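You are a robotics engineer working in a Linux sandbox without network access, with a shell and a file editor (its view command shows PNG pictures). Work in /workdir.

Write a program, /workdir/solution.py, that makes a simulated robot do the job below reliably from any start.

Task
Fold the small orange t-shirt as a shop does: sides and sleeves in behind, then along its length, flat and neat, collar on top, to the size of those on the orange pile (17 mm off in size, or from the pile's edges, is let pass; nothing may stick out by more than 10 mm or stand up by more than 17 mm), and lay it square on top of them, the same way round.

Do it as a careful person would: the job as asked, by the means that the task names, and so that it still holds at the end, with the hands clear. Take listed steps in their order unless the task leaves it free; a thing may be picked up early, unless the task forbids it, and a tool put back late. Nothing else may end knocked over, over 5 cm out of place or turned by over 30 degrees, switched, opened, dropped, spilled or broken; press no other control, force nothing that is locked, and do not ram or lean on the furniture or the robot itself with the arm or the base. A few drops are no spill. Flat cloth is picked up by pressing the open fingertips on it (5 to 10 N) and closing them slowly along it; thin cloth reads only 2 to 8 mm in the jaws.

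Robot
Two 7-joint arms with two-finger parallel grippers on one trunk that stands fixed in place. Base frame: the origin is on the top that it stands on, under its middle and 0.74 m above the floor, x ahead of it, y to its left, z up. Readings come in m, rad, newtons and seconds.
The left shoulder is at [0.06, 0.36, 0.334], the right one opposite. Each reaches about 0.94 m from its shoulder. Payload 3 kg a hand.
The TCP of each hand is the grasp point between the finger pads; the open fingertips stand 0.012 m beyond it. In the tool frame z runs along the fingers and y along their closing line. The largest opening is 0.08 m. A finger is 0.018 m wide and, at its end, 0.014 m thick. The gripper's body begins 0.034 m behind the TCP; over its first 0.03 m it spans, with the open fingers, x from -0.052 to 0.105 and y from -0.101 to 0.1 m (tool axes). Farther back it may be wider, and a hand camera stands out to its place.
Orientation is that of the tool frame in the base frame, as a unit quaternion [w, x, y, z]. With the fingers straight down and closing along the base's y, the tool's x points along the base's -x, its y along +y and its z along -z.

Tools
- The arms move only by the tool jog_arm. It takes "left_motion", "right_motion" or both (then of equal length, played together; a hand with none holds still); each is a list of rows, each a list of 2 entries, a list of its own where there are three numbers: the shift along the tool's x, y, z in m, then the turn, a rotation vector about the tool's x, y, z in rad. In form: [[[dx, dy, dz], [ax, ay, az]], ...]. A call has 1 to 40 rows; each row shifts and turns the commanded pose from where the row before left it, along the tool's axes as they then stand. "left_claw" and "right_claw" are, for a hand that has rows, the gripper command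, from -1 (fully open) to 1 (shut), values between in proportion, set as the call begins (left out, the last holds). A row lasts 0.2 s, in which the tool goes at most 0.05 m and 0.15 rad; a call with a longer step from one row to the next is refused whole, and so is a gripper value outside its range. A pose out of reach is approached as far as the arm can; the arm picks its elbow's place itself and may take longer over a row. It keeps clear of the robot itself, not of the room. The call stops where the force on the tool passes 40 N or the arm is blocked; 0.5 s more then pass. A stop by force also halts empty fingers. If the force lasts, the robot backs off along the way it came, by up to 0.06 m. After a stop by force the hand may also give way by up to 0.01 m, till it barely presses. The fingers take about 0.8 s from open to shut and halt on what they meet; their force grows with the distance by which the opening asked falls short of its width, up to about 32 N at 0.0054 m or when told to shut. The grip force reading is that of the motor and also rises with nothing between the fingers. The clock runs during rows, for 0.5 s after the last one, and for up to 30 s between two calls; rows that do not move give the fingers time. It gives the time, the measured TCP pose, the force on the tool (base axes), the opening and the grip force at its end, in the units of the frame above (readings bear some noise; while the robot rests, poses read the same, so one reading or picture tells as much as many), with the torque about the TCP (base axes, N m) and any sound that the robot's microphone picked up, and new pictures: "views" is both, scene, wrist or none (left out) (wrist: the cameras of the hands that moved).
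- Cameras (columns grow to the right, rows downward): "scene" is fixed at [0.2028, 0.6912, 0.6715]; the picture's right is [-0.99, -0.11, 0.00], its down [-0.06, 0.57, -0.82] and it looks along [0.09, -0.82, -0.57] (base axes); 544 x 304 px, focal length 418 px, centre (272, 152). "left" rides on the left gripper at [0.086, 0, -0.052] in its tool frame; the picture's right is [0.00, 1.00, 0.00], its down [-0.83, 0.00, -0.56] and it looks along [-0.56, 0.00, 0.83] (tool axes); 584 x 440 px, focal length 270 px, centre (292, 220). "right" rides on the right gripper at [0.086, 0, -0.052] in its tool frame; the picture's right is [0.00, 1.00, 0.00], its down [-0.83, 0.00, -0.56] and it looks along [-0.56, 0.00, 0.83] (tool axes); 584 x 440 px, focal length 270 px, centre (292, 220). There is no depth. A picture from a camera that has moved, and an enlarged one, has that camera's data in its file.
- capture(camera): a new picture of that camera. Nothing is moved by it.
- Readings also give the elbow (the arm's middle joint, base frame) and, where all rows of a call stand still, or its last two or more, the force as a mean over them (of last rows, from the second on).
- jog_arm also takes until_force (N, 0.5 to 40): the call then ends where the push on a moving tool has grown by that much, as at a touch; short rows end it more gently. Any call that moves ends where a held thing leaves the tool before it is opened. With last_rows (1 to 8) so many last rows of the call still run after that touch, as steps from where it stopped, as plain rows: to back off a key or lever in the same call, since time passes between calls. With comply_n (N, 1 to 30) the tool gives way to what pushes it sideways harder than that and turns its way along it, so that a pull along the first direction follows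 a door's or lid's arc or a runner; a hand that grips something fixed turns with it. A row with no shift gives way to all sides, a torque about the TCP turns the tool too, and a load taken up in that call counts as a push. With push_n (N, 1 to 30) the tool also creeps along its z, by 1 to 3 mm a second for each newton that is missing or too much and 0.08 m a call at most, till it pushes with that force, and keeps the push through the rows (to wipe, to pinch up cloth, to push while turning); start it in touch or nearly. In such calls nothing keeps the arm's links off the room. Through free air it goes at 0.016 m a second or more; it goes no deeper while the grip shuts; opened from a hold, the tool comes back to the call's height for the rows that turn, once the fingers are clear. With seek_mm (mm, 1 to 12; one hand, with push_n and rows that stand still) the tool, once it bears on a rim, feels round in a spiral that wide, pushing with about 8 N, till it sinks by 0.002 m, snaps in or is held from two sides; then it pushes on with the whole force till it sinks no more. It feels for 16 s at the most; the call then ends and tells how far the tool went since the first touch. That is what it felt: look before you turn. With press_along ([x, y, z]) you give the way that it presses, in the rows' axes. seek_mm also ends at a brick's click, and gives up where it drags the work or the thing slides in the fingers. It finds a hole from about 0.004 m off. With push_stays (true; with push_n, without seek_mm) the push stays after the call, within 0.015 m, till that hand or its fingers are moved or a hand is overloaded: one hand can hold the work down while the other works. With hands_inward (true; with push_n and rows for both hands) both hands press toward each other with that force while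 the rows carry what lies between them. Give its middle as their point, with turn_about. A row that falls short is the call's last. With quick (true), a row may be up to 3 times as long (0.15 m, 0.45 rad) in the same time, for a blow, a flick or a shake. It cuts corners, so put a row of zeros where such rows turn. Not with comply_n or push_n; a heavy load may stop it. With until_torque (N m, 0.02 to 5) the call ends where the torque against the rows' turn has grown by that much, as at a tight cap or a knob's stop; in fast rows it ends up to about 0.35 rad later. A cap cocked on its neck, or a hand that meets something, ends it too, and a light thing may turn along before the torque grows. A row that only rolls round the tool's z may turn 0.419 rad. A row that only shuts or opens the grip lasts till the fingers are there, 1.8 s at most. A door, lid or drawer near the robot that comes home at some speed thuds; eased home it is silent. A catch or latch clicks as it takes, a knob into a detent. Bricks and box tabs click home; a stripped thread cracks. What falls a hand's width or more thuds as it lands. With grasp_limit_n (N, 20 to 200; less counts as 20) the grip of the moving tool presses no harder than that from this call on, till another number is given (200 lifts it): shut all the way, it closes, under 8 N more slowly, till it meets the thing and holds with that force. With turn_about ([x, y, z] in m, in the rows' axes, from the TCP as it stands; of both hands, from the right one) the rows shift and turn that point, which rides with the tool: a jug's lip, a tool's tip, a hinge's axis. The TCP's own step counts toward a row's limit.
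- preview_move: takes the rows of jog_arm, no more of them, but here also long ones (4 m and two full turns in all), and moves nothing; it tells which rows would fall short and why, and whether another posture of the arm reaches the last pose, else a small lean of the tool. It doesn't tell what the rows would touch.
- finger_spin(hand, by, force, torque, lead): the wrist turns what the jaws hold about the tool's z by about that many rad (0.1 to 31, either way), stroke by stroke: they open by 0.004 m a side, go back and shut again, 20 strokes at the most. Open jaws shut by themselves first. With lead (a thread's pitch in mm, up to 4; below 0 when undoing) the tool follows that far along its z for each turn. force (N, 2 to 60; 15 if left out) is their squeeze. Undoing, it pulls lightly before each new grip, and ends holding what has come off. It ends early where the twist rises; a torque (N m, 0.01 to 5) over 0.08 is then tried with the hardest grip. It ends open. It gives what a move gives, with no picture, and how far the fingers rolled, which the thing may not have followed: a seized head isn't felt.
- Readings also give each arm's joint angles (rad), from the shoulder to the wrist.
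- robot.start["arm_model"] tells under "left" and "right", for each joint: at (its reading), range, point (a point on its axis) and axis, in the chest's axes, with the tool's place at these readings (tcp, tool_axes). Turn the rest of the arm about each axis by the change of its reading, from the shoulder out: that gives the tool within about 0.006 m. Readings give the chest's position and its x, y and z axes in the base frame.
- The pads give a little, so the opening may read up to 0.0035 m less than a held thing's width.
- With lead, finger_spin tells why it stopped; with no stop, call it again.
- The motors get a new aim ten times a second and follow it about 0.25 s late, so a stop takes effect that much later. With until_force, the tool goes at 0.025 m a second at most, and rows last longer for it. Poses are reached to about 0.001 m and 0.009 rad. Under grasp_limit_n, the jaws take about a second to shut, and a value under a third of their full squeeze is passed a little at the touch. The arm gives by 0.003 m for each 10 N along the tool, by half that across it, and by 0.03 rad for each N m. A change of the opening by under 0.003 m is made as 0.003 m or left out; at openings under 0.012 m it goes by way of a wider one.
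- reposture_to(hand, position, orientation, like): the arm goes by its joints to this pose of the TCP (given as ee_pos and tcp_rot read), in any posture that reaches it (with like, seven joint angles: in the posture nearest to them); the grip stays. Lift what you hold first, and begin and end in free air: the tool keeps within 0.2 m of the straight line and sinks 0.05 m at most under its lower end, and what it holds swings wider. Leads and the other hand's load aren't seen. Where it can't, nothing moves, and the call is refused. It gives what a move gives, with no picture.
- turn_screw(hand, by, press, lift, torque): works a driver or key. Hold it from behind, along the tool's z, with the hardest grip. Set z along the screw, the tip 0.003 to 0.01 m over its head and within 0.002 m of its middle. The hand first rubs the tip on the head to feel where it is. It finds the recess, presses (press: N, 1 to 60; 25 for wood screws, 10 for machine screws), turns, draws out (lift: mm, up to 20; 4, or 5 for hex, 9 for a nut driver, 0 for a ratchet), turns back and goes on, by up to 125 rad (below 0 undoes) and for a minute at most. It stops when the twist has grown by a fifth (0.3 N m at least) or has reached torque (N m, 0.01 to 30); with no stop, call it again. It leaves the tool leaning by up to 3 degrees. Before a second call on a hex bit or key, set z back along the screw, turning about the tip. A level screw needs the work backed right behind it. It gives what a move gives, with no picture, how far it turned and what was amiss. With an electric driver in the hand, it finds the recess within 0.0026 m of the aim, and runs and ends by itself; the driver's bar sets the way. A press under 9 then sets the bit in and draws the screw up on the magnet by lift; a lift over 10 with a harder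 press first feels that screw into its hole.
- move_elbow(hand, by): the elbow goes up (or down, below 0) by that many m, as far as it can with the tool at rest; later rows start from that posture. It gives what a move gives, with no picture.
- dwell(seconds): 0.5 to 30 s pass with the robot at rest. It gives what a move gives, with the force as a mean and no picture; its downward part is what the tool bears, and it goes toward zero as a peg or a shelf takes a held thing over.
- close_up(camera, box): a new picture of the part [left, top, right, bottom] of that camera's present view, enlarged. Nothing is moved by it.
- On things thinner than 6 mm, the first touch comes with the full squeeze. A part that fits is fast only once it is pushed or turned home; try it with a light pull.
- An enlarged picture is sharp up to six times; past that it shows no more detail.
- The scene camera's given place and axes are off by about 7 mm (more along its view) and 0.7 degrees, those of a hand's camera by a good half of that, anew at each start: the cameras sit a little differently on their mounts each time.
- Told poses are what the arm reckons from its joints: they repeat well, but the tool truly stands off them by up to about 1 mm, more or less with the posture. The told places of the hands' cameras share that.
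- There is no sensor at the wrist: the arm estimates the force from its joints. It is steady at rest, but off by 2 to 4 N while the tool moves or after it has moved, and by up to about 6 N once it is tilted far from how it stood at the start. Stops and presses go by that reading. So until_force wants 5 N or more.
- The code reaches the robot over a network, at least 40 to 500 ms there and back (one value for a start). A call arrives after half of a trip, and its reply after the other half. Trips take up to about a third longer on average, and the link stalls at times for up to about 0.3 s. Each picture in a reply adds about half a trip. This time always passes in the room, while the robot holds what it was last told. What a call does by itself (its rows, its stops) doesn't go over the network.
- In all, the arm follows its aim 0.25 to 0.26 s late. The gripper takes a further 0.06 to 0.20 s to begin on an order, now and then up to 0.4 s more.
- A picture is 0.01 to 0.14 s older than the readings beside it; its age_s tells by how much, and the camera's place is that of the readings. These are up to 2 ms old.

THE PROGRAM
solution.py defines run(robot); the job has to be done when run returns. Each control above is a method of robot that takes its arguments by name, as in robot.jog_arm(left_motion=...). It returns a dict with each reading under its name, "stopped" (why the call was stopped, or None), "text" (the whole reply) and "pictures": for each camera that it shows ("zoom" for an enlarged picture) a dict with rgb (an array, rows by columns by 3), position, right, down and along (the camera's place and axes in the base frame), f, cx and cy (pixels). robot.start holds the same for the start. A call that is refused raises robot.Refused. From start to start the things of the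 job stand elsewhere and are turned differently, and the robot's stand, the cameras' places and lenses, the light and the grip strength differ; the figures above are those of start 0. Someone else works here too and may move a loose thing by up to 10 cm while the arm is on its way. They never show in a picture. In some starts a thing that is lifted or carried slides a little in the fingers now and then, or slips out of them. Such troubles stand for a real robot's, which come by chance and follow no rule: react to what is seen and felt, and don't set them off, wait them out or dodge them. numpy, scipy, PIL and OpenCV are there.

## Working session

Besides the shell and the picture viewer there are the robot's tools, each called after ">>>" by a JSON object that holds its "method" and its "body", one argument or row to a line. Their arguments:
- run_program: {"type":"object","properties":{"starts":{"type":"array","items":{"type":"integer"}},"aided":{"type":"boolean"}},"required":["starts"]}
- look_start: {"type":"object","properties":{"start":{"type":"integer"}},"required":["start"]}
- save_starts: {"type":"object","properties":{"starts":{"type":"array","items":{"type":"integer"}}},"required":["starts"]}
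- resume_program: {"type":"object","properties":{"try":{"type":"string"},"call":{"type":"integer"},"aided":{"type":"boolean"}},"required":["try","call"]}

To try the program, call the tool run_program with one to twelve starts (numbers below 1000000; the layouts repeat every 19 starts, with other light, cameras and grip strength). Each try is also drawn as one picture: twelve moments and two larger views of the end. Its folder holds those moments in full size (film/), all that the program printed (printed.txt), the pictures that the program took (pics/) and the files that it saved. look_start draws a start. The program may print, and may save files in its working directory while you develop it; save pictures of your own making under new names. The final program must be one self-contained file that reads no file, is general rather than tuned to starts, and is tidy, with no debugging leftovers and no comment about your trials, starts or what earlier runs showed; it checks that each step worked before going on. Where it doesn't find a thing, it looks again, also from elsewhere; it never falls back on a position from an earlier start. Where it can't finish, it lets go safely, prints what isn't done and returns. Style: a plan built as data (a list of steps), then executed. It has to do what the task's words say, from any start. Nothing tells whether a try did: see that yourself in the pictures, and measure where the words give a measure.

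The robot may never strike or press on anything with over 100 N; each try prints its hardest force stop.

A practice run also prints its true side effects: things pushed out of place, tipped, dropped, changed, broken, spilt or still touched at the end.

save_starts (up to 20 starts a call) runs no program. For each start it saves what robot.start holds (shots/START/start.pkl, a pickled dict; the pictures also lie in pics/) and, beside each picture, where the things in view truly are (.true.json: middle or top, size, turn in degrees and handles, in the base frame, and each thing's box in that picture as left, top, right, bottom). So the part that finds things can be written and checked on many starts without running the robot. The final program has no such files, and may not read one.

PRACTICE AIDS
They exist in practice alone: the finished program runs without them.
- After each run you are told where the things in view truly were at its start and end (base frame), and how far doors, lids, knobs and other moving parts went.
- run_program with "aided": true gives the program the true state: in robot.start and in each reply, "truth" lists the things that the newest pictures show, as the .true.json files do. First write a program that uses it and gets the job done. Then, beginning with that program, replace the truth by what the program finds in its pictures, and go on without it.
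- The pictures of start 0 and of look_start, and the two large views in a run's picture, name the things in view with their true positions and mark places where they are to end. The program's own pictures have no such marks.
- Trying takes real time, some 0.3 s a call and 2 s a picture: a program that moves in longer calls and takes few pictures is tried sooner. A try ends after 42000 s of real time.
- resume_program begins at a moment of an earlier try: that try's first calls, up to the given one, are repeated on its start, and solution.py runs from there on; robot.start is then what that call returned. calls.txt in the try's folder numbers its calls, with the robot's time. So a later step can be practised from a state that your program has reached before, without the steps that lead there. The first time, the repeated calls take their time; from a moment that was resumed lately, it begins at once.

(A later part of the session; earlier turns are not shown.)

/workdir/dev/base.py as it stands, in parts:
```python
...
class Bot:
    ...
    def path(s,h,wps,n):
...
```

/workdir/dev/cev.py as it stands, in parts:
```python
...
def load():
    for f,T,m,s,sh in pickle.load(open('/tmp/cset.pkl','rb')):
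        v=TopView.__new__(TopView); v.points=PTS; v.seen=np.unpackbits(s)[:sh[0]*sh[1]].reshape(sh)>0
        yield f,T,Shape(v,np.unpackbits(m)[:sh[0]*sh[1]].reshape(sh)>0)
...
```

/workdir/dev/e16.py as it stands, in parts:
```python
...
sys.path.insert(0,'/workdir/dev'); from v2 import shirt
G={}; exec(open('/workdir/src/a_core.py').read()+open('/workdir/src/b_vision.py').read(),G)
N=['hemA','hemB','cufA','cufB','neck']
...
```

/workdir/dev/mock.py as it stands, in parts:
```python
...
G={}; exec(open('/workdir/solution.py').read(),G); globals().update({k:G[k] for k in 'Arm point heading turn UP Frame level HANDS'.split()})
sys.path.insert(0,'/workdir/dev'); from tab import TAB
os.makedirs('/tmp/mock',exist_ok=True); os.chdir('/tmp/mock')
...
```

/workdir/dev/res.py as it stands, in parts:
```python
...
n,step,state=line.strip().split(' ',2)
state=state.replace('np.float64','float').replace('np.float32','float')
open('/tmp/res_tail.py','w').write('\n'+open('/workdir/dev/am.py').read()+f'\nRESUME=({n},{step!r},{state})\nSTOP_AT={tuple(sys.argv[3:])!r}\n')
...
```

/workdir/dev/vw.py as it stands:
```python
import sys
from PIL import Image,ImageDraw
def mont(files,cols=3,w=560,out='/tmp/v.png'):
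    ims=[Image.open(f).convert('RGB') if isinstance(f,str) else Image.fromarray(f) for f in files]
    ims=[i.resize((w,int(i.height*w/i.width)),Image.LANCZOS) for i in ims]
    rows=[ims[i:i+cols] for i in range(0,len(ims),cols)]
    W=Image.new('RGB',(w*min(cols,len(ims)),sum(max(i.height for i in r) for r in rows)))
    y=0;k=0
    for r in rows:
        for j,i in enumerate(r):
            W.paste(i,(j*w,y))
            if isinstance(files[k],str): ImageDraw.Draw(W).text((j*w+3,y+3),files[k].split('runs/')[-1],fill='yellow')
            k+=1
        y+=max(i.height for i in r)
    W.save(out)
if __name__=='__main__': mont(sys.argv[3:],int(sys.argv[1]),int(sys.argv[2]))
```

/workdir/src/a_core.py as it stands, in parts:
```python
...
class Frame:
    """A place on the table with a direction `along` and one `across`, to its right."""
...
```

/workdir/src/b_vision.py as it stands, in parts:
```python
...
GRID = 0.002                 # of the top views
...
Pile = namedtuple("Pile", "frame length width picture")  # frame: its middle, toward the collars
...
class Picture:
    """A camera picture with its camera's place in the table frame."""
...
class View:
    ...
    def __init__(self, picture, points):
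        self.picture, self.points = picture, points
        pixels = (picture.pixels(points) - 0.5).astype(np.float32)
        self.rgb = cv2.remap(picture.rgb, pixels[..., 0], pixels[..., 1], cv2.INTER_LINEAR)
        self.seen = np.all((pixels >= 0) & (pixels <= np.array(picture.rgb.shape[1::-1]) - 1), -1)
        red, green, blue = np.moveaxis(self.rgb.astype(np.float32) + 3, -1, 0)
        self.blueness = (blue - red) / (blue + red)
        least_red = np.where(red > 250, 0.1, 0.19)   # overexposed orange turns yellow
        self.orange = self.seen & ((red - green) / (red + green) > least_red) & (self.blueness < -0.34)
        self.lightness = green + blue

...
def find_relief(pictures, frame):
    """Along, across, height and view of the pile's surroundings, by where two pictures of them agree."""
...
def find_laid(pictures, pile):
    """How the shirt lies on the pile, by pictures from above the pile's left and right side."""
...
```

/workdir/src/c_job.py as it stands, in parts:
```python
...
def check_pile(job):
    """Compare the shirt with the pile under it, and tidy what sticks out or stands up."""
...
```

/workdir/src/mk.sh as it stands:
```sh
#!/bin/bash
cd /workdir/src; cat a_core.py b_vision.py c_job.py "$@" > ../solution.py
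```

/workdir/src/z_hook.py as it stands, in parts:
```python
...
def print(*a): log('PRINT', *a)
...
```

View /tmp/v.png

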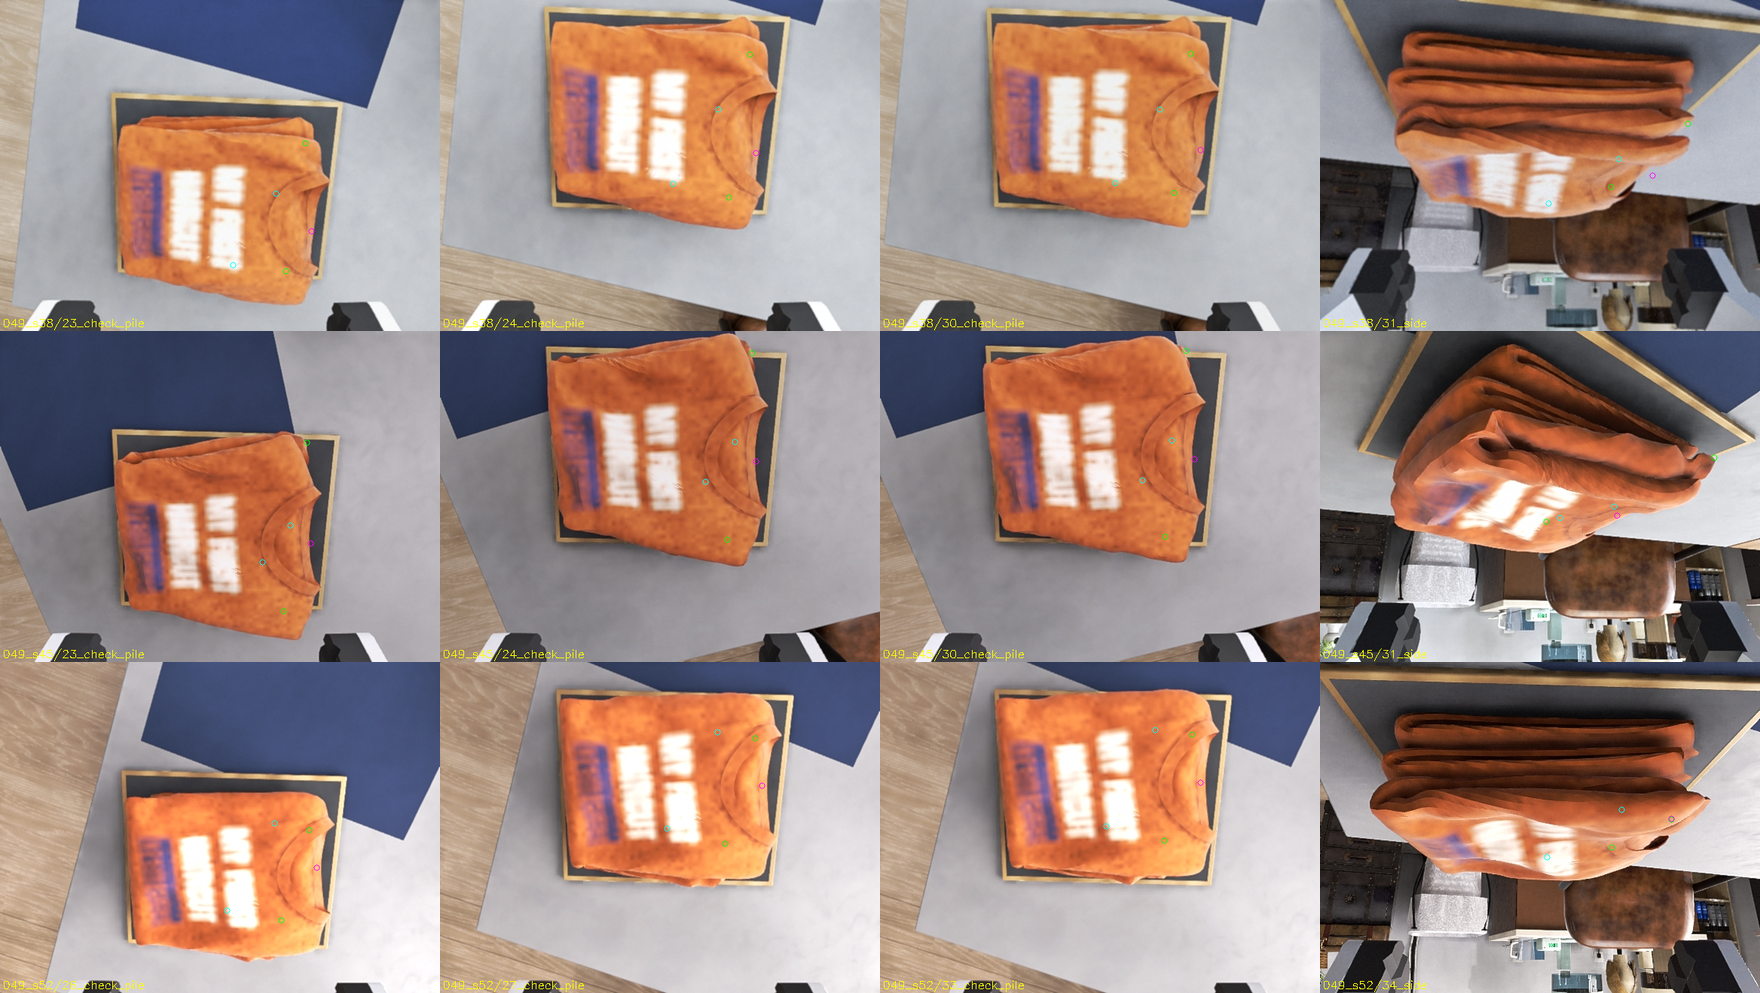

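```bash
cd /workdir; for d in runs/04[3-9]*; do if grep -q "STEP lay_on_pile" $d/log.txt 2>/dev/null; then echo "## $d"; awk '/STEP fold_hem_up|STEP take_fold |STEP take_fold_/{p=1} /STEP turn_packet|STEP check_pile|STEP return_board|STEP take_fold_line/{p=0} p' $d/log.txt | grep -E "pinch|touch|strip" | sed -e 's/array//g; s/  */ /g; s/\[ /[/g; s/ \]/]/g' | cut -c1-190; fi; done
```

```text
## runs/043_start0
## runs/044_start0
 strip [0.475 -0.23 0.] 179.1 [0.431 0.179]
 pinch {'l': (([0.464, -0.157, 0.002]), -91, 'z0.0178'), 'r': (([0.462, -0.301, 0.002]), 89, 'z0.0162')}
 touch 123 ('l', ([0.465, -0.158, 0.017]), 0.0047, [-1.5, 0.5, 5.5]) ('r', ([0.461, -0.301, 0.016]), 0.007, [-2.0, 1.3, 7.4]) gap 0.144
 strip [0.275 -0.123 0.] 267.7 [0.217 0.195]
 pinch {'l': (([0.347, -0.129, 0.006]), 178, 'z0.0229'), 'r': (([0.203, -0.123, 0.006]), -2, 'z0.0236')}
 touch 158 ('l', ([0.346, -0.129, 0.022]), 0.0047, [-1.8, -0.9, 6.5]) ('r', ([0.204, -0.123, 0.022]), 0.006, [0.5, 2.1, 5.4]) gap 0.143
 snap pinchedl open 0.27 top 0.030 corners [[0.216 -0.328 0.006] [0.296 -0.33 0.002] [0.218 -0.208 0.015] [0.313 -0.216 0.007] [0.29 -0.304 0.002]]
 snap pinchedr open 0.27 top 0.030 corners [[0.216 -0.328 0.006] [0.296 -0.33 0.002] [0.218 -0.208 0.015] [0.313 -0.216 0.007] [0.29 -0.304 0.002]]
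## runs/047_start2
 strip [0.48 -0.278 0.] 178.9 [0.426 0.174]
 pinch {'l': (([0.469, -0.207, 0.002]), -91, 'z0.0160'), 'r': (([0.466, -0.349, 0.002]), 89, 'z0.0160')}
 touch 92 ('l', ([0.468, -0.207, 0.017]), 0.0071, [-0.6, -1.8, 6.2]) ('r', ([0.467, -0.348, 0.015]), 0.0047, [0.3, -2.3, 6.9]) gap 0.141
 strip [0.265 -0.122 0.] 273.5 [0.219 0.188]
 pinch {'l': (([0.336, -0.121, 0.006]), -177, 'z0.0224'), 'r': (([0.195, -0.129, 0.006]), 3, 'z0.0212')}
 touch 125 ('l', ([0.336, -0.122, 0.024]), 0.0059, [1.1, -3.9, 6.2]) ('r', ([0.195, -0.13 , 0.019]), 0.0031, [-0.5, -1.0, 6.8]) gap 0.141
## runs/047_start7
 strip [0.473 -0.232 0.] 179.0 [0.432 0.176]
 pinch {'l': (([0.462, -0.161, 0.002]), -91, 'z0.0168'), 'r': (([0.46 , -0.303, 0.002]), 89, 'z0.0154')}
 touch 102 ('l', ([0.461, -0.161, 0.016]), 0.0038, [-0.5, -0.1, 6.2]) ('r', ([0.46 , -0.302, 0.015]), 0.0035, [0.1, 1.3, 7.2]) gap 0.141
 strip [0.271 -0.122 0.] 272.7 [0.214 0.188]
 pinch {'l': (([0.342, -0.121, 0.006]), -177, 'z0.0232'), 'r': (([0.2 , -0.128, 0.006]), 3, 'z0.0207')}
 touch 135 ('l', ([0.342, -0.121, 0.022]), 0.0042, [-1.2, 0.6, 4.4]) ('r', ([0.2 , -0.128, 0.021]), 0.0046, [-0.2, 1.0, 6.0]) gap 0.142
## runs/047_start9
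 strip [0.471 -0.279 0.] 178.1 [0.425 0.161]
 pinch {'l': (([0.461, -0.208, 0.002]), -92, 'z0.0195'), 'r': (([0.456, -0.35 , 0.002]), 88, 'z0.0168')}
 touch 102 ('l', ([0.461, -0.208, 0.017]), 0.0028, [-0.1, -0.8, 5.1]) ('r', ([0.457, -0.35 , 0.016]), 0.0046, [-0.8, 0.4, 5.7]) gap 0.142
 strip [0.274 -0.122 0.] 272.2 [0.209 0.172]
 pinch {'l': (([0.345, -0.123, 0.006]), -178, 'z0.0233'), 'r': (([0.203, -0.128, 0.006]), 2, 'z0.0222')}
 touch 135 ('l', ([0.345, -0.124, 0.022]), 0.0053, [-0.2, -1.0, 5.1]) ('r', ([0.203, -0.129, 0.02]), 0.003, [0.7, -0.7, 5.5]) gap 0.142
## runs/049_start38
 strip [0.484 -0.23 0.] 179.7 [0.433 0.165]
 pinch {'l': (([0.472, -0.159, 0.002]), -90, 'z0.0163'), 'r': (([0.471, -0.301, 0.002]), 90, 'z0.0162')}
 touch 114 ('l', ([0.472, -0.16 , 0.015]), 0.005, [-0.7, -0.9, 6.3]) ('r', ([0.471, -0.3 , 0.015]), 0.0056, [-1.1, 0.0, 6.3]) gap 0.140
 strip [0.268 -0.12 0.] 273.7 [0.216 0.17]
 pinch {'l': (([0.339, -0.118, 0.006]), -176, 'z0.0213'), 'r': (([0.197, -0.127, 0.006]), 4, 'z0.0196')}
 touch 147 ('l', ([0.338, -0.119, 0.019]), 0.0023, [0.0, -0.1, 6.5]) ('r', ([0.197, -0.129, 0.02]), 0.004, [-0.3, -0.7, 5.7]) gap 0.141
 touch 150 ('l', ([0.337, -0.12 , 0.018]), 0.0023, [0.0, -1.7, 10.7]) gap 0.140
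## runs/049_start45
 strip [0.484 -0.234 0.] 179.6 [0.43 0.166]
 pinch {'l': (([0.473, -0.163, 0.002]), -90, 'z0.0172'), 'r': (([0.472, -0.305, 0.002]), 90, 'z0.0169')}
 touch 108 ('l', ([0.473, -0.164, 0.015]), 0.0038, [-0.4, -0.9, 6.8]) ('r', ([0.471, -0.305, 0.017]), 0.0035, [0.2, -0.6, 5.9]) gap 0.141
 touch 111 ('l', ([0.473, -0.165, 0.015]), 0.0074, [-1.9, -2.3, 10.3]) ('r', ([0.472, -0.305, 0.016]), 0.0035, [-0.8, -1.9, 10.1]) gap 0.140
 strip [0.269 -0.124 0.] 272.7 [0.217 0.172]
 pinch {'l': (([0.34 , -0.124, 0.006]), -177, 'z0.0220'), 'r': (([0.198, -0.131, 0.006]), 3, 'z0.0210')}
 touch 144 ('l', ([0.341, -0.124, 0.021]), 0.0032, [-0.4, 0.1, 5.3]) ('r', ([0.198, -0.13 , 0.02]), 0.0029, [-0.6, 0.5, 6.4]) gap 0.143
 touch 147 ('l', ([0.341, -0.125, 0.018]), 0.0029, [-0.3, 0.9, 11.8]) ('r', ([0.2 , -0.13 , 0.018]), 0.0032, [-0.2, -2.1, 13.1]) gap 0.141
## runs/049_start52
 strip [0.487 -0.231 0.] 181.2 [0.428 0.163]
 pinch {'l': (([0.473, -0.16 , 0.002]), -89, 'z0.0163'), 'r': (([0.476, -0.302, 0.002]), 91, 'z0.0159')}
 touch 134 ('l', ([0.472, -0.16 , 0.016]), 0.0045, [-2.0, 0.2, 6.4]) ('r', ([0.476, -0.301, 0.015]), 0.0034, [-0.9, -1.3, 7.1]) gap 0.141
 touch 137 ('r', ([0.477, -0.302, 0.014]), 0.0019, [-2.1, -1.7, 11.0]) gap 0.142
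 strip [0.266 -0.122 0.] 273.8 [0.214 0.174]
 pinch {'l': (([0.337, -0.121, 0.006]), -176, 'z0.0229'), 'r': (([0.196, -0.13 , 0.006]), 4, 'z0.0209')}
 touch 170 ('l', ([0.337, -0.121, 0.023]), 0.0051, [1.2, 0.8, 6.0]) ('r', ([0.197, -0.13 , 0.022]), 0.0046, [-1.6, -0.4, 5.1]) gap 0.141
```

```bash
cd /workdir; for s in 39 52 56; do echo s$s; grep -m2 -E "pinch|touch.*gap" runs/049_start$s/log.txt | cut -c1-120; grep "pick_up" runs/049_start$s/poses.txt | sed 's/L \[.*R \[/R [/' | sed -n 5,13p | cut -c1-130; done; for s in 40 43; do grep "fold_hem_up" runs/049_start$s/poses.txt | tail -5 | sed 's/ F \[[^]]*\]//g' | cut -c1-220; done; grep "fold_hem_up" runs/049_start38/poses.txt | tail -9 | sed 's/ F \[[^]]*\]//g' | cut -c1-220;  grep "fetch_board" runs/049_start55/poses.txt | tail -3 | cut -c1-130; for s in 38 45 52; do grep -E "take_fold|lay_on" runs/049_start$s/states.txt | cut -c1-20; done; grep -h -E "pinch.*'r'" runs/049_start50/log.txt runs/049_start55/log.txt | grep -v "'l'" | head -20 | cut -c1-100
```

```text
s39
   pinch {'r': (array([ 0.1  , -0.208,  0.   ]), -82, 'z0.0191')}
   touch 27 ('r', array([ 0.098, -0.208,  0.017]), 0.0021, [0.1, 1.1, 7.2]) gap 0.596
21 pick_up reposture_to R [ 0.093 -0.207  0.12 ] [ 1.07 -0.18  0.01  2.95  0.    0.42  1.72] w 0.0801 F [ 0.3  0.5 -0.3]
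22 pick_up jog_arm R [ 0.101 -0.209  0.07 ] [1.05 0.06 0.01 2.94 0.02 0.15 1.69] w 0.036 F [-1.1 -0.7 -1.1]
23 pick_up jog_arm R [ 0.1   -0.208  0.02 ] [ 1.05  0.29  0.01  2.89  0.02 -0.04  1.7 ] w 0.036 F [-0.1 -0.6  2.1]
24 pick_up jog_arm R [ 0.1   -0.208  0.019] [ 1.06  0.29  0.01  2.89  0.02 -0.04  1.7 ] w 0.036 F [-0.3 -0.8  3.8]
25 pick_up jog_arm R [ 0.096 -0.208  0.019] [ 1.36  0.31 -0.21  2.92  0.08 -0.14  1.72] w 0.036 F [ 0.   0.1 -0.4]
26 pick_up jog_arm R [ 0.097 -0.208  0.016] [ 1.35  0.33 -0.2   2.92  0.08 -0.15  1.72] w 0.0357 F [-0.4 -1.5  6.4]
27 pick_up jog_arm R [ 0.098 -0.208  0.017] [ 1.37  0.33 -0.21  2.92  0.09 -0.15  1.72] w 0.0021 F [0.1 1.1 7.2]
28 pick_up jog_arm R [ 0.094 -0.208  0.08 ] [ 2.53  0.04 -1.5   2.99 -0.34  0.1   2.  ] w 0.0021 F [-0.6  1.  -1.2]
29 pick_up jog_arm R [ 0.094 -0.208  0.08 ] [ 2.53  0.04 -1.5   2.99 -0.33  0.1   2.  ] w 0.0021 F [-0.5  0.9 -1.2]
s52
   pinch {'r': (array([ 0.171, -0.107,  0.   ]), -82, 'z0.0186')}
   touch 27 ('r', array([ 0.169, -0.105,  0.016]), 0.0022, [-0.1, -1.6, 8.3]) gap 0.488
21 pick_up reposture_to R [ 0.163 -0.105  0.12 ] [ 1.31  0.06 -0.05  2.66 -0.    0.42  1.91] w 0.08 F [-0.1 -0.1  0. ]
22 pick_up jog_arm R [ 0.172 -0.107  0.07 ] [ 1.29  0.23 -0.04  2.62  0.05  0.29  1.85] w 0.0357 F [-0.3 -0.6 -1. ]
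23 pick_up jog_arm R [ 0.17  -0.107  0.019] [ 1.34  0.4  -0.06  2.59  0.18  0.15  1.76] w 0.0357 F [ 0.2 -0.7  3. ]
24 pick_up jog_arm R [ 0.171 -0.107  0.019] [ 1.34  0.4  -0.06  2.59  0.18  0.15  1.76] w 0.0355 F [-0.9 -1.   5.1]
25 pick_up jog_arm R [ 0.167 -0.106  0.019] [ 1.6   0.44 -0.24  2.66  0.24 -0.07  1.8 ] w 0.0358 F [ 0.4 -1.   0.2]
26 pick_up jog_arm R [ 0.168 -0.106  0.018] [ 1.59  0.44 -0.23  2.65  0.23 -0.06  1.8 ] w 0.0358 F [-1.3 -2.6  8.7]
27 pick_up jog_arm R [ 0.169 -0.105  0.016] [ 1.62  0.45 -0.25  2.65  0.24 -0.08  1.8 ] w 0.0022 F [-0.1 -1.6  8.3]
28 pick_up jog_arm R [ 0.194 -0.098  0.159] [ 2.86  0.13 -1.56  2.65  0.06  0.36  1.89] w 0.0022 F [-1.2 -1.4 -1.8]
29 pick_up jog_arm R [ 0.194 -0.098  0.159] [ 2.86  0.13 -1.56  2.65  0.06  0.36  1.89] w 0.0022 F [-1.5 -1.7 -2. ]
s56
   touch 19 ('r', array([ 0.135, -0.185,  0.029]), 0.0799, [-0.4, 0.4, 3.9]) gap 0.553
   pinch {'r': (array([ 0.09, -0.19,  0.  ]), -82, 'z0.0191')}
27 pick_up reposture_to R [ 0.083 -0.189  0.12 ] [ 1.1  -0.19  0.05  2.96  0.03  0.42  1.76] w 0.0799 F [-0.5  0.5 -1.4]
28 pick_up jog_arm R [ 0.09  -0.189  0.07 ] [ 1.06  0.05  0.05  2.95 -0.07  0.14  1.83] w 0.0362 F [-0.5  0.6 -0.2]
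29 pick_up jog_arm R [ 0.09  -0.189  0.02 ] [ 1.16  0.28 -0.01  2.9   0.06 -0.05  1.73] w 0.0362 F [-0.9  0.1  2. ]
30 pick_up jog_arm R [ 0.09  -0.19   0.019] [ 1.17  0.29 -0.02  2.9   0.06 -0.05  1.73] w 0.0362 F [-1.2 -0.1  4.6]
31 pick_up jog_arm R [ 0.087 -0.189  0.019] [ 1.53  0.31 -0.28  2.92  0.14 -0.11  1.77] w 0.0362 F [ 0.4  1.4 -0.5]
32 pick_up jog_arm R [ 0.088 -0.189  0.017] [ 1.52  0.33 -0.27  2.92  0.14 -0.13  1.78] w 0.0362 F [-0.5 -0.1  7. ]
33 pick_up jog_arm R [ 0.089 -0.188  0.018] [ 1.54  0.33 -0.28  2.92  0.15 -0.13  1.77] w 0.002 F [0.6 1.6 6.1]
34 pick_up jog_arm R [ 0.084 -0.189  0.081] [ 2.85  0.14 -1.56  2.99  0.21  0.13  1.72] w 0.002 F [ 0.2  0.2 -2.1]
35 pick_up jog_arm R [ 0.084 -0.189  0.081] [ 2.84  0.14 -1.56  2.99  0.21  0.13  1.72] w 0.002 F [-0.1  0.1 -1.9]
97 fold_hem_up jog_arm L [ 0.48  -0.205  0.019] [ 0.    0.47  0.3   2.47 -0.15  0.28 -0.39] w 0.0481 R [ 0.477 -0.348  0.016] [ 0.67  0.93  0.05  1.46 -0.06  0.84 -1.59] w 0.0476
98 fold_hem_up jog_arm L [ 0.48  -0.206  0.017] [ 0.    0.47  0.3   2.46 -0.15  0.28 -0.39] w 0.0048 R [ 0.478 -0.348  0.016] [ 0.67  0.93  0.05  1.46 -0.06  0.84 -1.59] w 0.0041
99 fold_hem_up jog_arm L [ 0.199 -0.201  0.039] [ 0.6   0.36  0.27  2.6  -0.8   0.14  0.84] w 0.0046 R [ 0.195 -0.343  0.04 ] [ 0.47  0.31  0.19  2.65  0.13  0.2  -1.81] w 0.0039
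100 fold_hem_up jog_arm L [ 0.199 -0.201  0.039] [ 0.6   0.36  0.27  2.6  -0.8   0.14  0.84] w 0.0258 R [ 0.195 -0.342  0.04 ] [ 0.47  0.31  0.18  2.65  0.13  0.2  -1.81] w 0.026
101 fold_hem_up jog_arm L [ 0.176 -0.201  0.04 ] [ 0.65  0.37  0.28  2.58 -0.8   0.16  0.89] w 0.0258 R [ 0.16  -0.341  0.04 ] [ 0.42  0.26  0.23  2.76  0.16  0.14 -1.85] w 0.026
100 fold_hem_up jog_arm L [ 0.486 -0.206  0.015] [ 0.04  0.48  0.26  2.46 -0.15  0.27 -0.37] w 0.0533 R [ 0.486 -0.346  0.016] [ 0.68  0.95  0.05  1.42 -0.07  0.86 -1.6 ] w 0.0529
101 fold_hem_up jog_arm L [ 0.486 -0.206  0.014] [ 0.01  0.48  0.28  2.45 -0.14  0.27 -0.39] w 0.0032 R [ 0.487 -0.346  0.016] [ 0.67  0.96  0.05  1.41 -0.06  0.87 -1.6 ] w 0.004
102 fold_hem_up jog_arm L [ 0.2   -0.202  0.037] [ 0.62  0.37  0.25  2.6  -0.78  0.14  0.83] w 0.0032 R [ 0.198 -0.344  0.037] [ 0.45  0.32  0.2   2.64  0.13  0.2  -1.84] w 0.004
103 fold_hem_up jog_arm L [ 0.2   -0.202  0.037] [ 0.62  0.37  0.25  2.6  -0.78  0.14  0.83] w 0.0259 R [ 0.198 -0.344  0.037] [ 0.45  0.32  0.2   2.64  0.13  0.2  -1.84] w 0.0259
104 fold_hem_up jog_arm L [ 0.176 -0.203  0.037] [ 0.68  0.38  0.26  2.58 -0.77  0.15  0.88] w 0.0259 R [ 0.163 -0.344  0.038] [ 0.4   0.28  0.24  2.74  0.16  0.14 -1.88] w 0.0259
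111 fold_hem_up jog_arm L [ 0.472 -0.159  0.072] [-0.19  0.23  0.48  2.65 -0.05  0.35 -0.46] w 0.0479 R [ 0.472 -0.301  0.073] [ 0.77  0.8   0.01  1.54 -0.01  0.91 -1.56] w 0.0479
112 fold_hem_up jog_arm L [ 0.473 -0.159  0.021] [-0.08  0.4   0.32  2.61 -0.2   0.21 -0.37] w 0.0479 R [ 0.471 -0.3    0.02 ] [ 0.77  0.9   0.02  1.51 -0.02  0.84 -1.56] w 0.0479
113 fold_hem_up jog_arm L [ 0.472 -0.159  0.016] [-0.06  0.42  0.31  2.61 -0.21  0.2  -0.36] w 0.0479 R [ 0.47  -0.3    0.016] [ 0.77  0.91  0.02  1.51 -0.02  0.83 -1.56] w 0.0479
114 fold_hem_up jog_arm L [ 0.472 -0.16   0.015] [-0.06  0.42  0.31  2.61 -0.21  0.19 -0.36] w 0.005 R [ 0.471 -0.3    0.015] [ 0.77  0.91  0.02  1.51 -0.02  0.83 -1.56] w 0.0056
115 fold_hem_up jog_arm L [ 0.192 -0.156  0.04 ] [ 0.46  0.33  0.39  2.68 -1.07  0.14  1.1 ] w 0.0046 R [ 0.189 -0.298  0.04 ] [ 0.6   0.3   0.18  2.68  0.21  0.18 -1.78] w 0.0053
116 fold_hem_up jog_arm L [ 0.192 -0.156  0.041] [ 0.46  0.33  0.39  2.68 -1.07  0.14  1.1 ] w 0.0257 R [ 0.189 -0.298  0.04 ] [ 0.6   0.3   0.18  2.68  0.21  0.18 -1.78] w 0.0264
117 fold_hem_up jog_arm L [ 0.156 -0.156  0.1  ] [ 0.19  0.11  0.88  2.77 -0.44  0.24  0.7 ] w 0.0257 R [ 0.154 -0.298  0.1  ] [ 0.52  0.01  0.27  2.82  0.27  0.32 -1.81] w 0.0264
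118 fold_hem_up jog_arm L [ 0.157 -0.117  0.16 ] [ 0.45 -0.35  0.88  2.88  0.53  0.46  0.05] w 0.0799 R [ 0.152 -0.338  0.16 ] [ 0.47 -0.2   0.2   2.81  0.25  0.55 -1.89] w 0.0799
119 fold_hem_up reposture_to L [ 0.157 -0.118  0.16 ] [ 0.44 -0.35  0.88  2.88  0.52  0.47  0.05] w 0.0799 R [ 0.03 -0.6   0.3 ] [-0.14 -0.45  0.03  2.62  0.01  0.97 -0.56] w 0.0799
265 fetch_board jog_arm L [ 0.864 -0.33   0.077] [-0.06  1.    0.04  1.21  0.05  0.78 -2.65] w 0.08 F [-0.9  0.1  0.1] R [ 0.03 -0
266 fetch_board jog_arm L [ 0.863 -0.331  0.015] [-0.07  1.14  0.05  1.14  0.04  0.72 -2.65] w 0.08 F [-0.1  1.8  0.4] R [ 0.03 -0
267 fetch_board jog_arm L [ 0.828 -0.321  0.017] [-0.04  1.    0.05  1.42  0.06  0.54 -2.67] w 0.08 F [-0.6  1.9 -0.8] R [ 0.03 -0
139 take_fold {'tabl
150 lay_on_pile {'ta
136 take_fold {'tabl
147 lay_on_pile {'ta
162 take_fold {'tabl
170 lay_on_pile {'ta
   pinch {'r': (array([ 0.109, -0.221,  0.   ]), -82, 'z0.0178')}
   pinch {'r': (array([ 0.103, -0.223,  0.   ]), -82, 'z0.0185')}
   pinch {'r': (array([ 0.205, -0.151,  0.   ]), 57, 'z0.0155')}
   pinch {'r': (array([ 0.189, -0.269,  0.   ]), -34, 'z0.0146')}
   pinch {'r': (array([ 0.223, -0.149,  0.   ]), 51, 'z0.0165')}
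   pinch {'r': (array([ 0.411, -0.173,  0.   ]), -82, 'z0.0147')}
   pinch {'r': (array([ 0.229, -0.174,  0.   ]), 59, 'z0.0165')}
   pinch {'r': (array([ 0.1  , -0.257,  0.   ]), -82, 'z0.0201')}
   pinch {'r': (array([ 0.09 , -0.256,  0.   ]), -82, 'z0.0216')}
   pinch {'r': (array([ 0.082, -0.224,  0.   ]), -82, 'z0.0257')}
   pinch {'r': (array([ 0.341, -0.238,  0.   ]), -77, 'z0.0172')}
   pinch {'r': (array([ 0.305, -0.223,  0.   ]), 66, 'z0.0183')}
   pinch {'r': (array([ 0.246, -0.155,  0.   ]), 75, 'z0.0157')}
   pinch {'r': (array([ 0.247, -0.165,  0.   ]), 54, 'z0.0165')}
```

```bash
cd /workdir; python3 dev/v2.py 5 340 o 0.32 -0.18 0.26 0.006 $(for s in 50 53 41; do ls runs/049_start$s/*take_shoulder.pkl | head -1; ls runs/049_start$s/*take_free_side.pkl | head -4; done) $(ls runs/049_start55/*take_shoulder.pkl runs/049_start55/*fold_hem_up.pkl) $(ls runs/049_start56/*take_free_side.pkl | tail -1)
```

```text
(no output)
```

View /tmp/v.png

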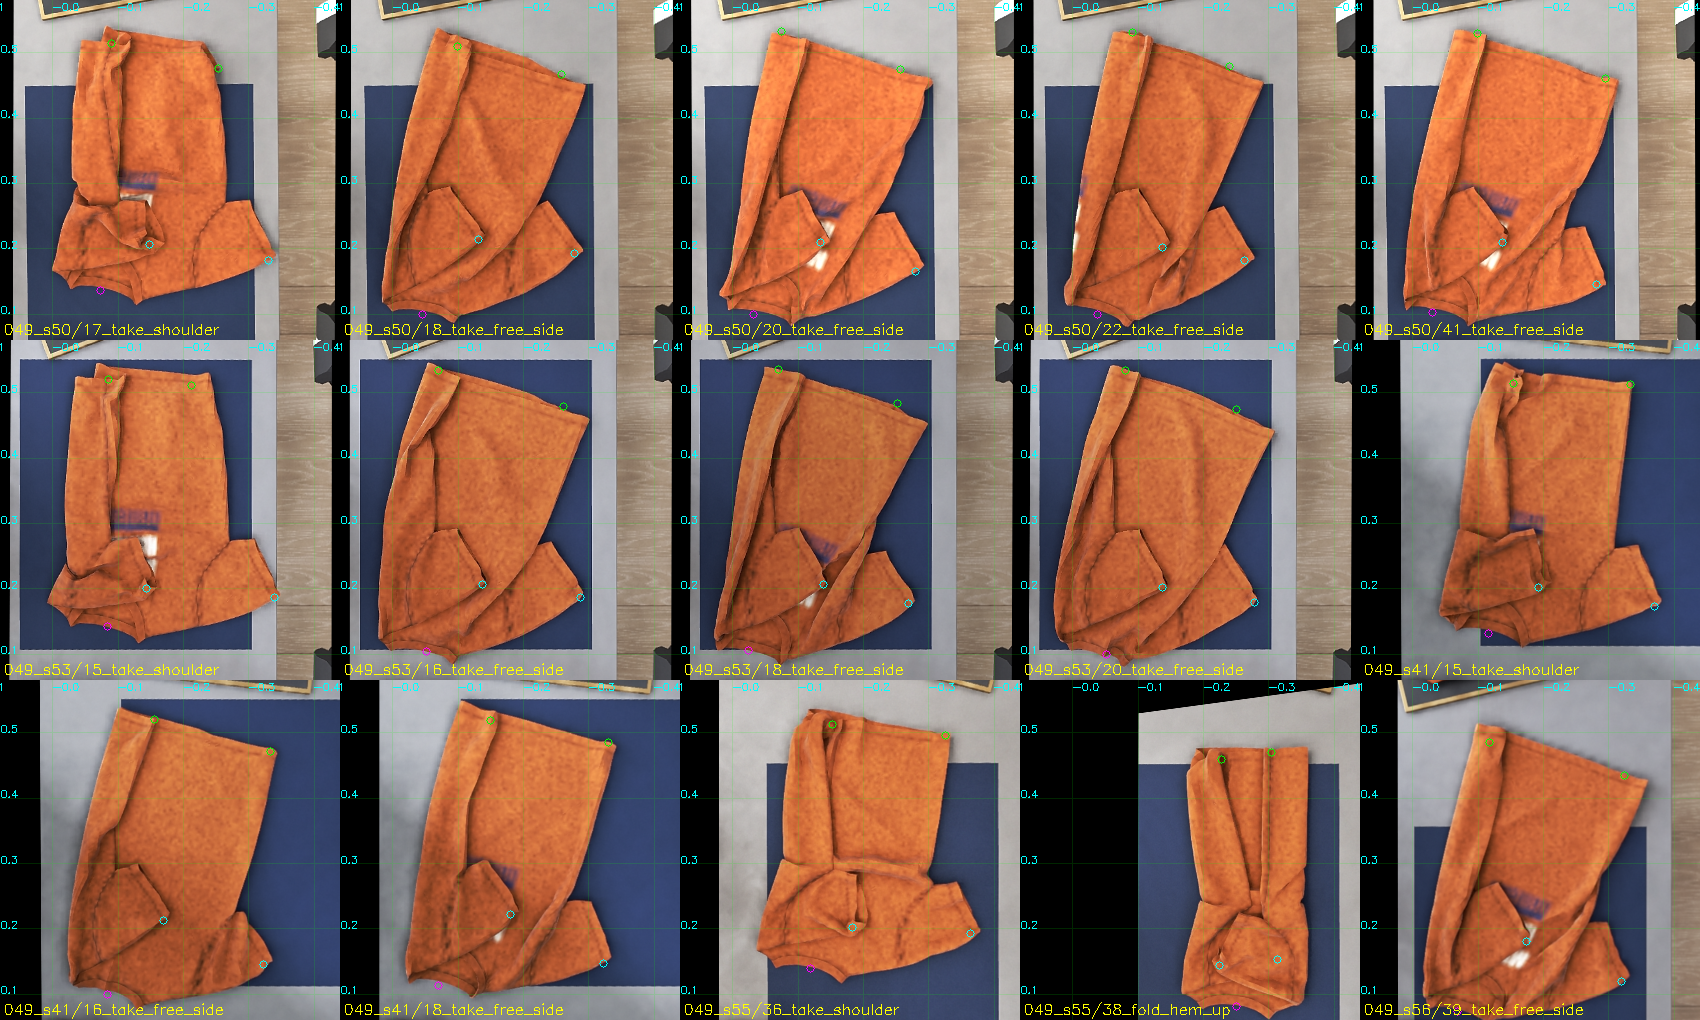

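```bash
cd /workdir; cat > dev/e18.py <<'EOF'
import sys,pickle,glob,re,numpy as np,cv2
G={}; exec(''.join(open('/workdir/src/'+f).read() for f in('a_core.py','b_vision.py','c_job.py')),G); globals().update(G)
sys.path.insert(0,'/workdir/dev'); from vw import mont
ims=[]
for run in sys.argv[1:]:
    st=[l for l in open(f'runs/{run}/states.txt') if l.split()[1]=='check_pile'][0].strip().split(' ',2)[2].replace('np.float64','float').replace('np.float32','float'); st=eval(st)
    p=st['pile']; pile=Pile(Frame(p[1][1],p[1][2]),p[2],p[3],None)
    ds=[pickle.load(open(f,'rb')) for f in sorted(glob.glob(f'runs/{run}/*check_pile.pkl'))[:2]]
    pics=[Picture(d['pic'],d['axes']) for d in ds]
    for P in pics:
        R=P.basis@np.linalg.inv(np.array([[0,1,0],[-0.8265,0,-0.563],[-0.563,0,0.8265]]).T); P.position+=R@np.array(st['cam']['left'])
    along,across,h,view=find_relief(pics,pile.frame)
    t=ds[0]['truth']; t=t['things'] if isinstance(t,dict) else t
    inner=(abs(along)<0.08)&(abs(across)<0.06)
    print(run,[x['top_z'] for x in t if x['name'].startswith('small')],find_laid(pics,pile),'median',np.median(h[inner]),'max',h[inner].max())
    c=cv2.applyColorMap(np.clip((h-0.04)/0.06*255,0,255).astype(np.uint8),cv2.COLORMAP_JET)[...,::-1].copy()
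    for o in(view.rgb.copy(),c):
        cv2.rectangle(o,(int((0.17-pile.width/2)/GRID),int((0.17-pile.length/2)/GRID)),(int((0.17+pile.width/2)/GRID),int((0.17+pile.length/2)/GRID)),(255,255,255),1); ims.append(o[::-1].copy())
mont(ims,6,300)
EOF
python3 dev/e18.py 049_start38 049_start45 049_start52; python3 - <<'EOF'
import pickle
d=pickle.load(open('/workdir/runs/049_start52/26_check_pile.pkl','rb')); t=d['truth']; print(t)
EOF
```

```text
049_start38 [0.091] Laid(ends=array([-0.00266806,  0.00291055]), sides=[(np.float64(-0.006353868027013546), np.float64(-0.005821050206707673)), (np.float64(0.0799388946961827), np.float64(0.026678739991116543))], summit=array([ 0.53297948, -0.21682893,  0.119     ])) median 0.083 max 0.098
049_start45 [0.081] Laid(ends=array([-0.00176358,  0.00506512]), sides=[(np.float64(0.06393964975274545), np.float64(0.012632104994566587)), (np.float64(0.08607212905555928), np.float64(0.032072343046103735))], summit=array([ 0.57238007, -0.17628668,  0.119     ])) median 0.07 max 0.083
049_start52 [0.085] Laid(ends=array([-0.00383422,  0.00369968]), sides=[(np.float64(0.007740381868365326), np.float64(-0.0039015044374390434)), (np.float64(0.035981435812394845), np.float64(0.009820986802240708))], summit=array([ 0.56751515, -0.2696782 ,  0.119     ])) median 0.075 max 0.112
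[{'name': 'small orange t-shirt', 'centre': [0.518, 0.292, 0.062], 'corners': [[0.57, 0.173, 0.073], [0.637, 0.318, 0.073], [0.458, 0.419, 0.052], [0.387, 0.261, 0.065]], 'top_z': 0.085, 'own_corners': [[0.41, 0.289, 0.068], [0.475, 0.375, 0.055], [0.44, 0.267, 0.063], [0.527, 0.332, 0.07]], 'lies_open': 0.28, 'neck': [0.413, 0.335, 0.05]}, {'name': 'folded orange t-shirt', 'centre': [0.512, 0.291, 0.037], 'size': [0.189, 0.229, 0.021], 'yaw': 64.0, 'tilt': 0, 'foot_top_z': [0.027, 0.048]}, {'name': 'folded orange t-shirt', 'centre': [0.499, 0.29, 0.016], 'size': [0.189, 0.229, 0.021], 'yaw': 62.0, 'tilt': 0, 'foot_top_z': [0.004, 0.028]}, {'name': 'shirt board', 'centre': [0.505, 0.289, 0.003], 'size': [0.23, 0.28, 0.006], 'yaw': 63.0, 'tilt': 0, 'foot_top_z': [0.0, 0.006]}]
```

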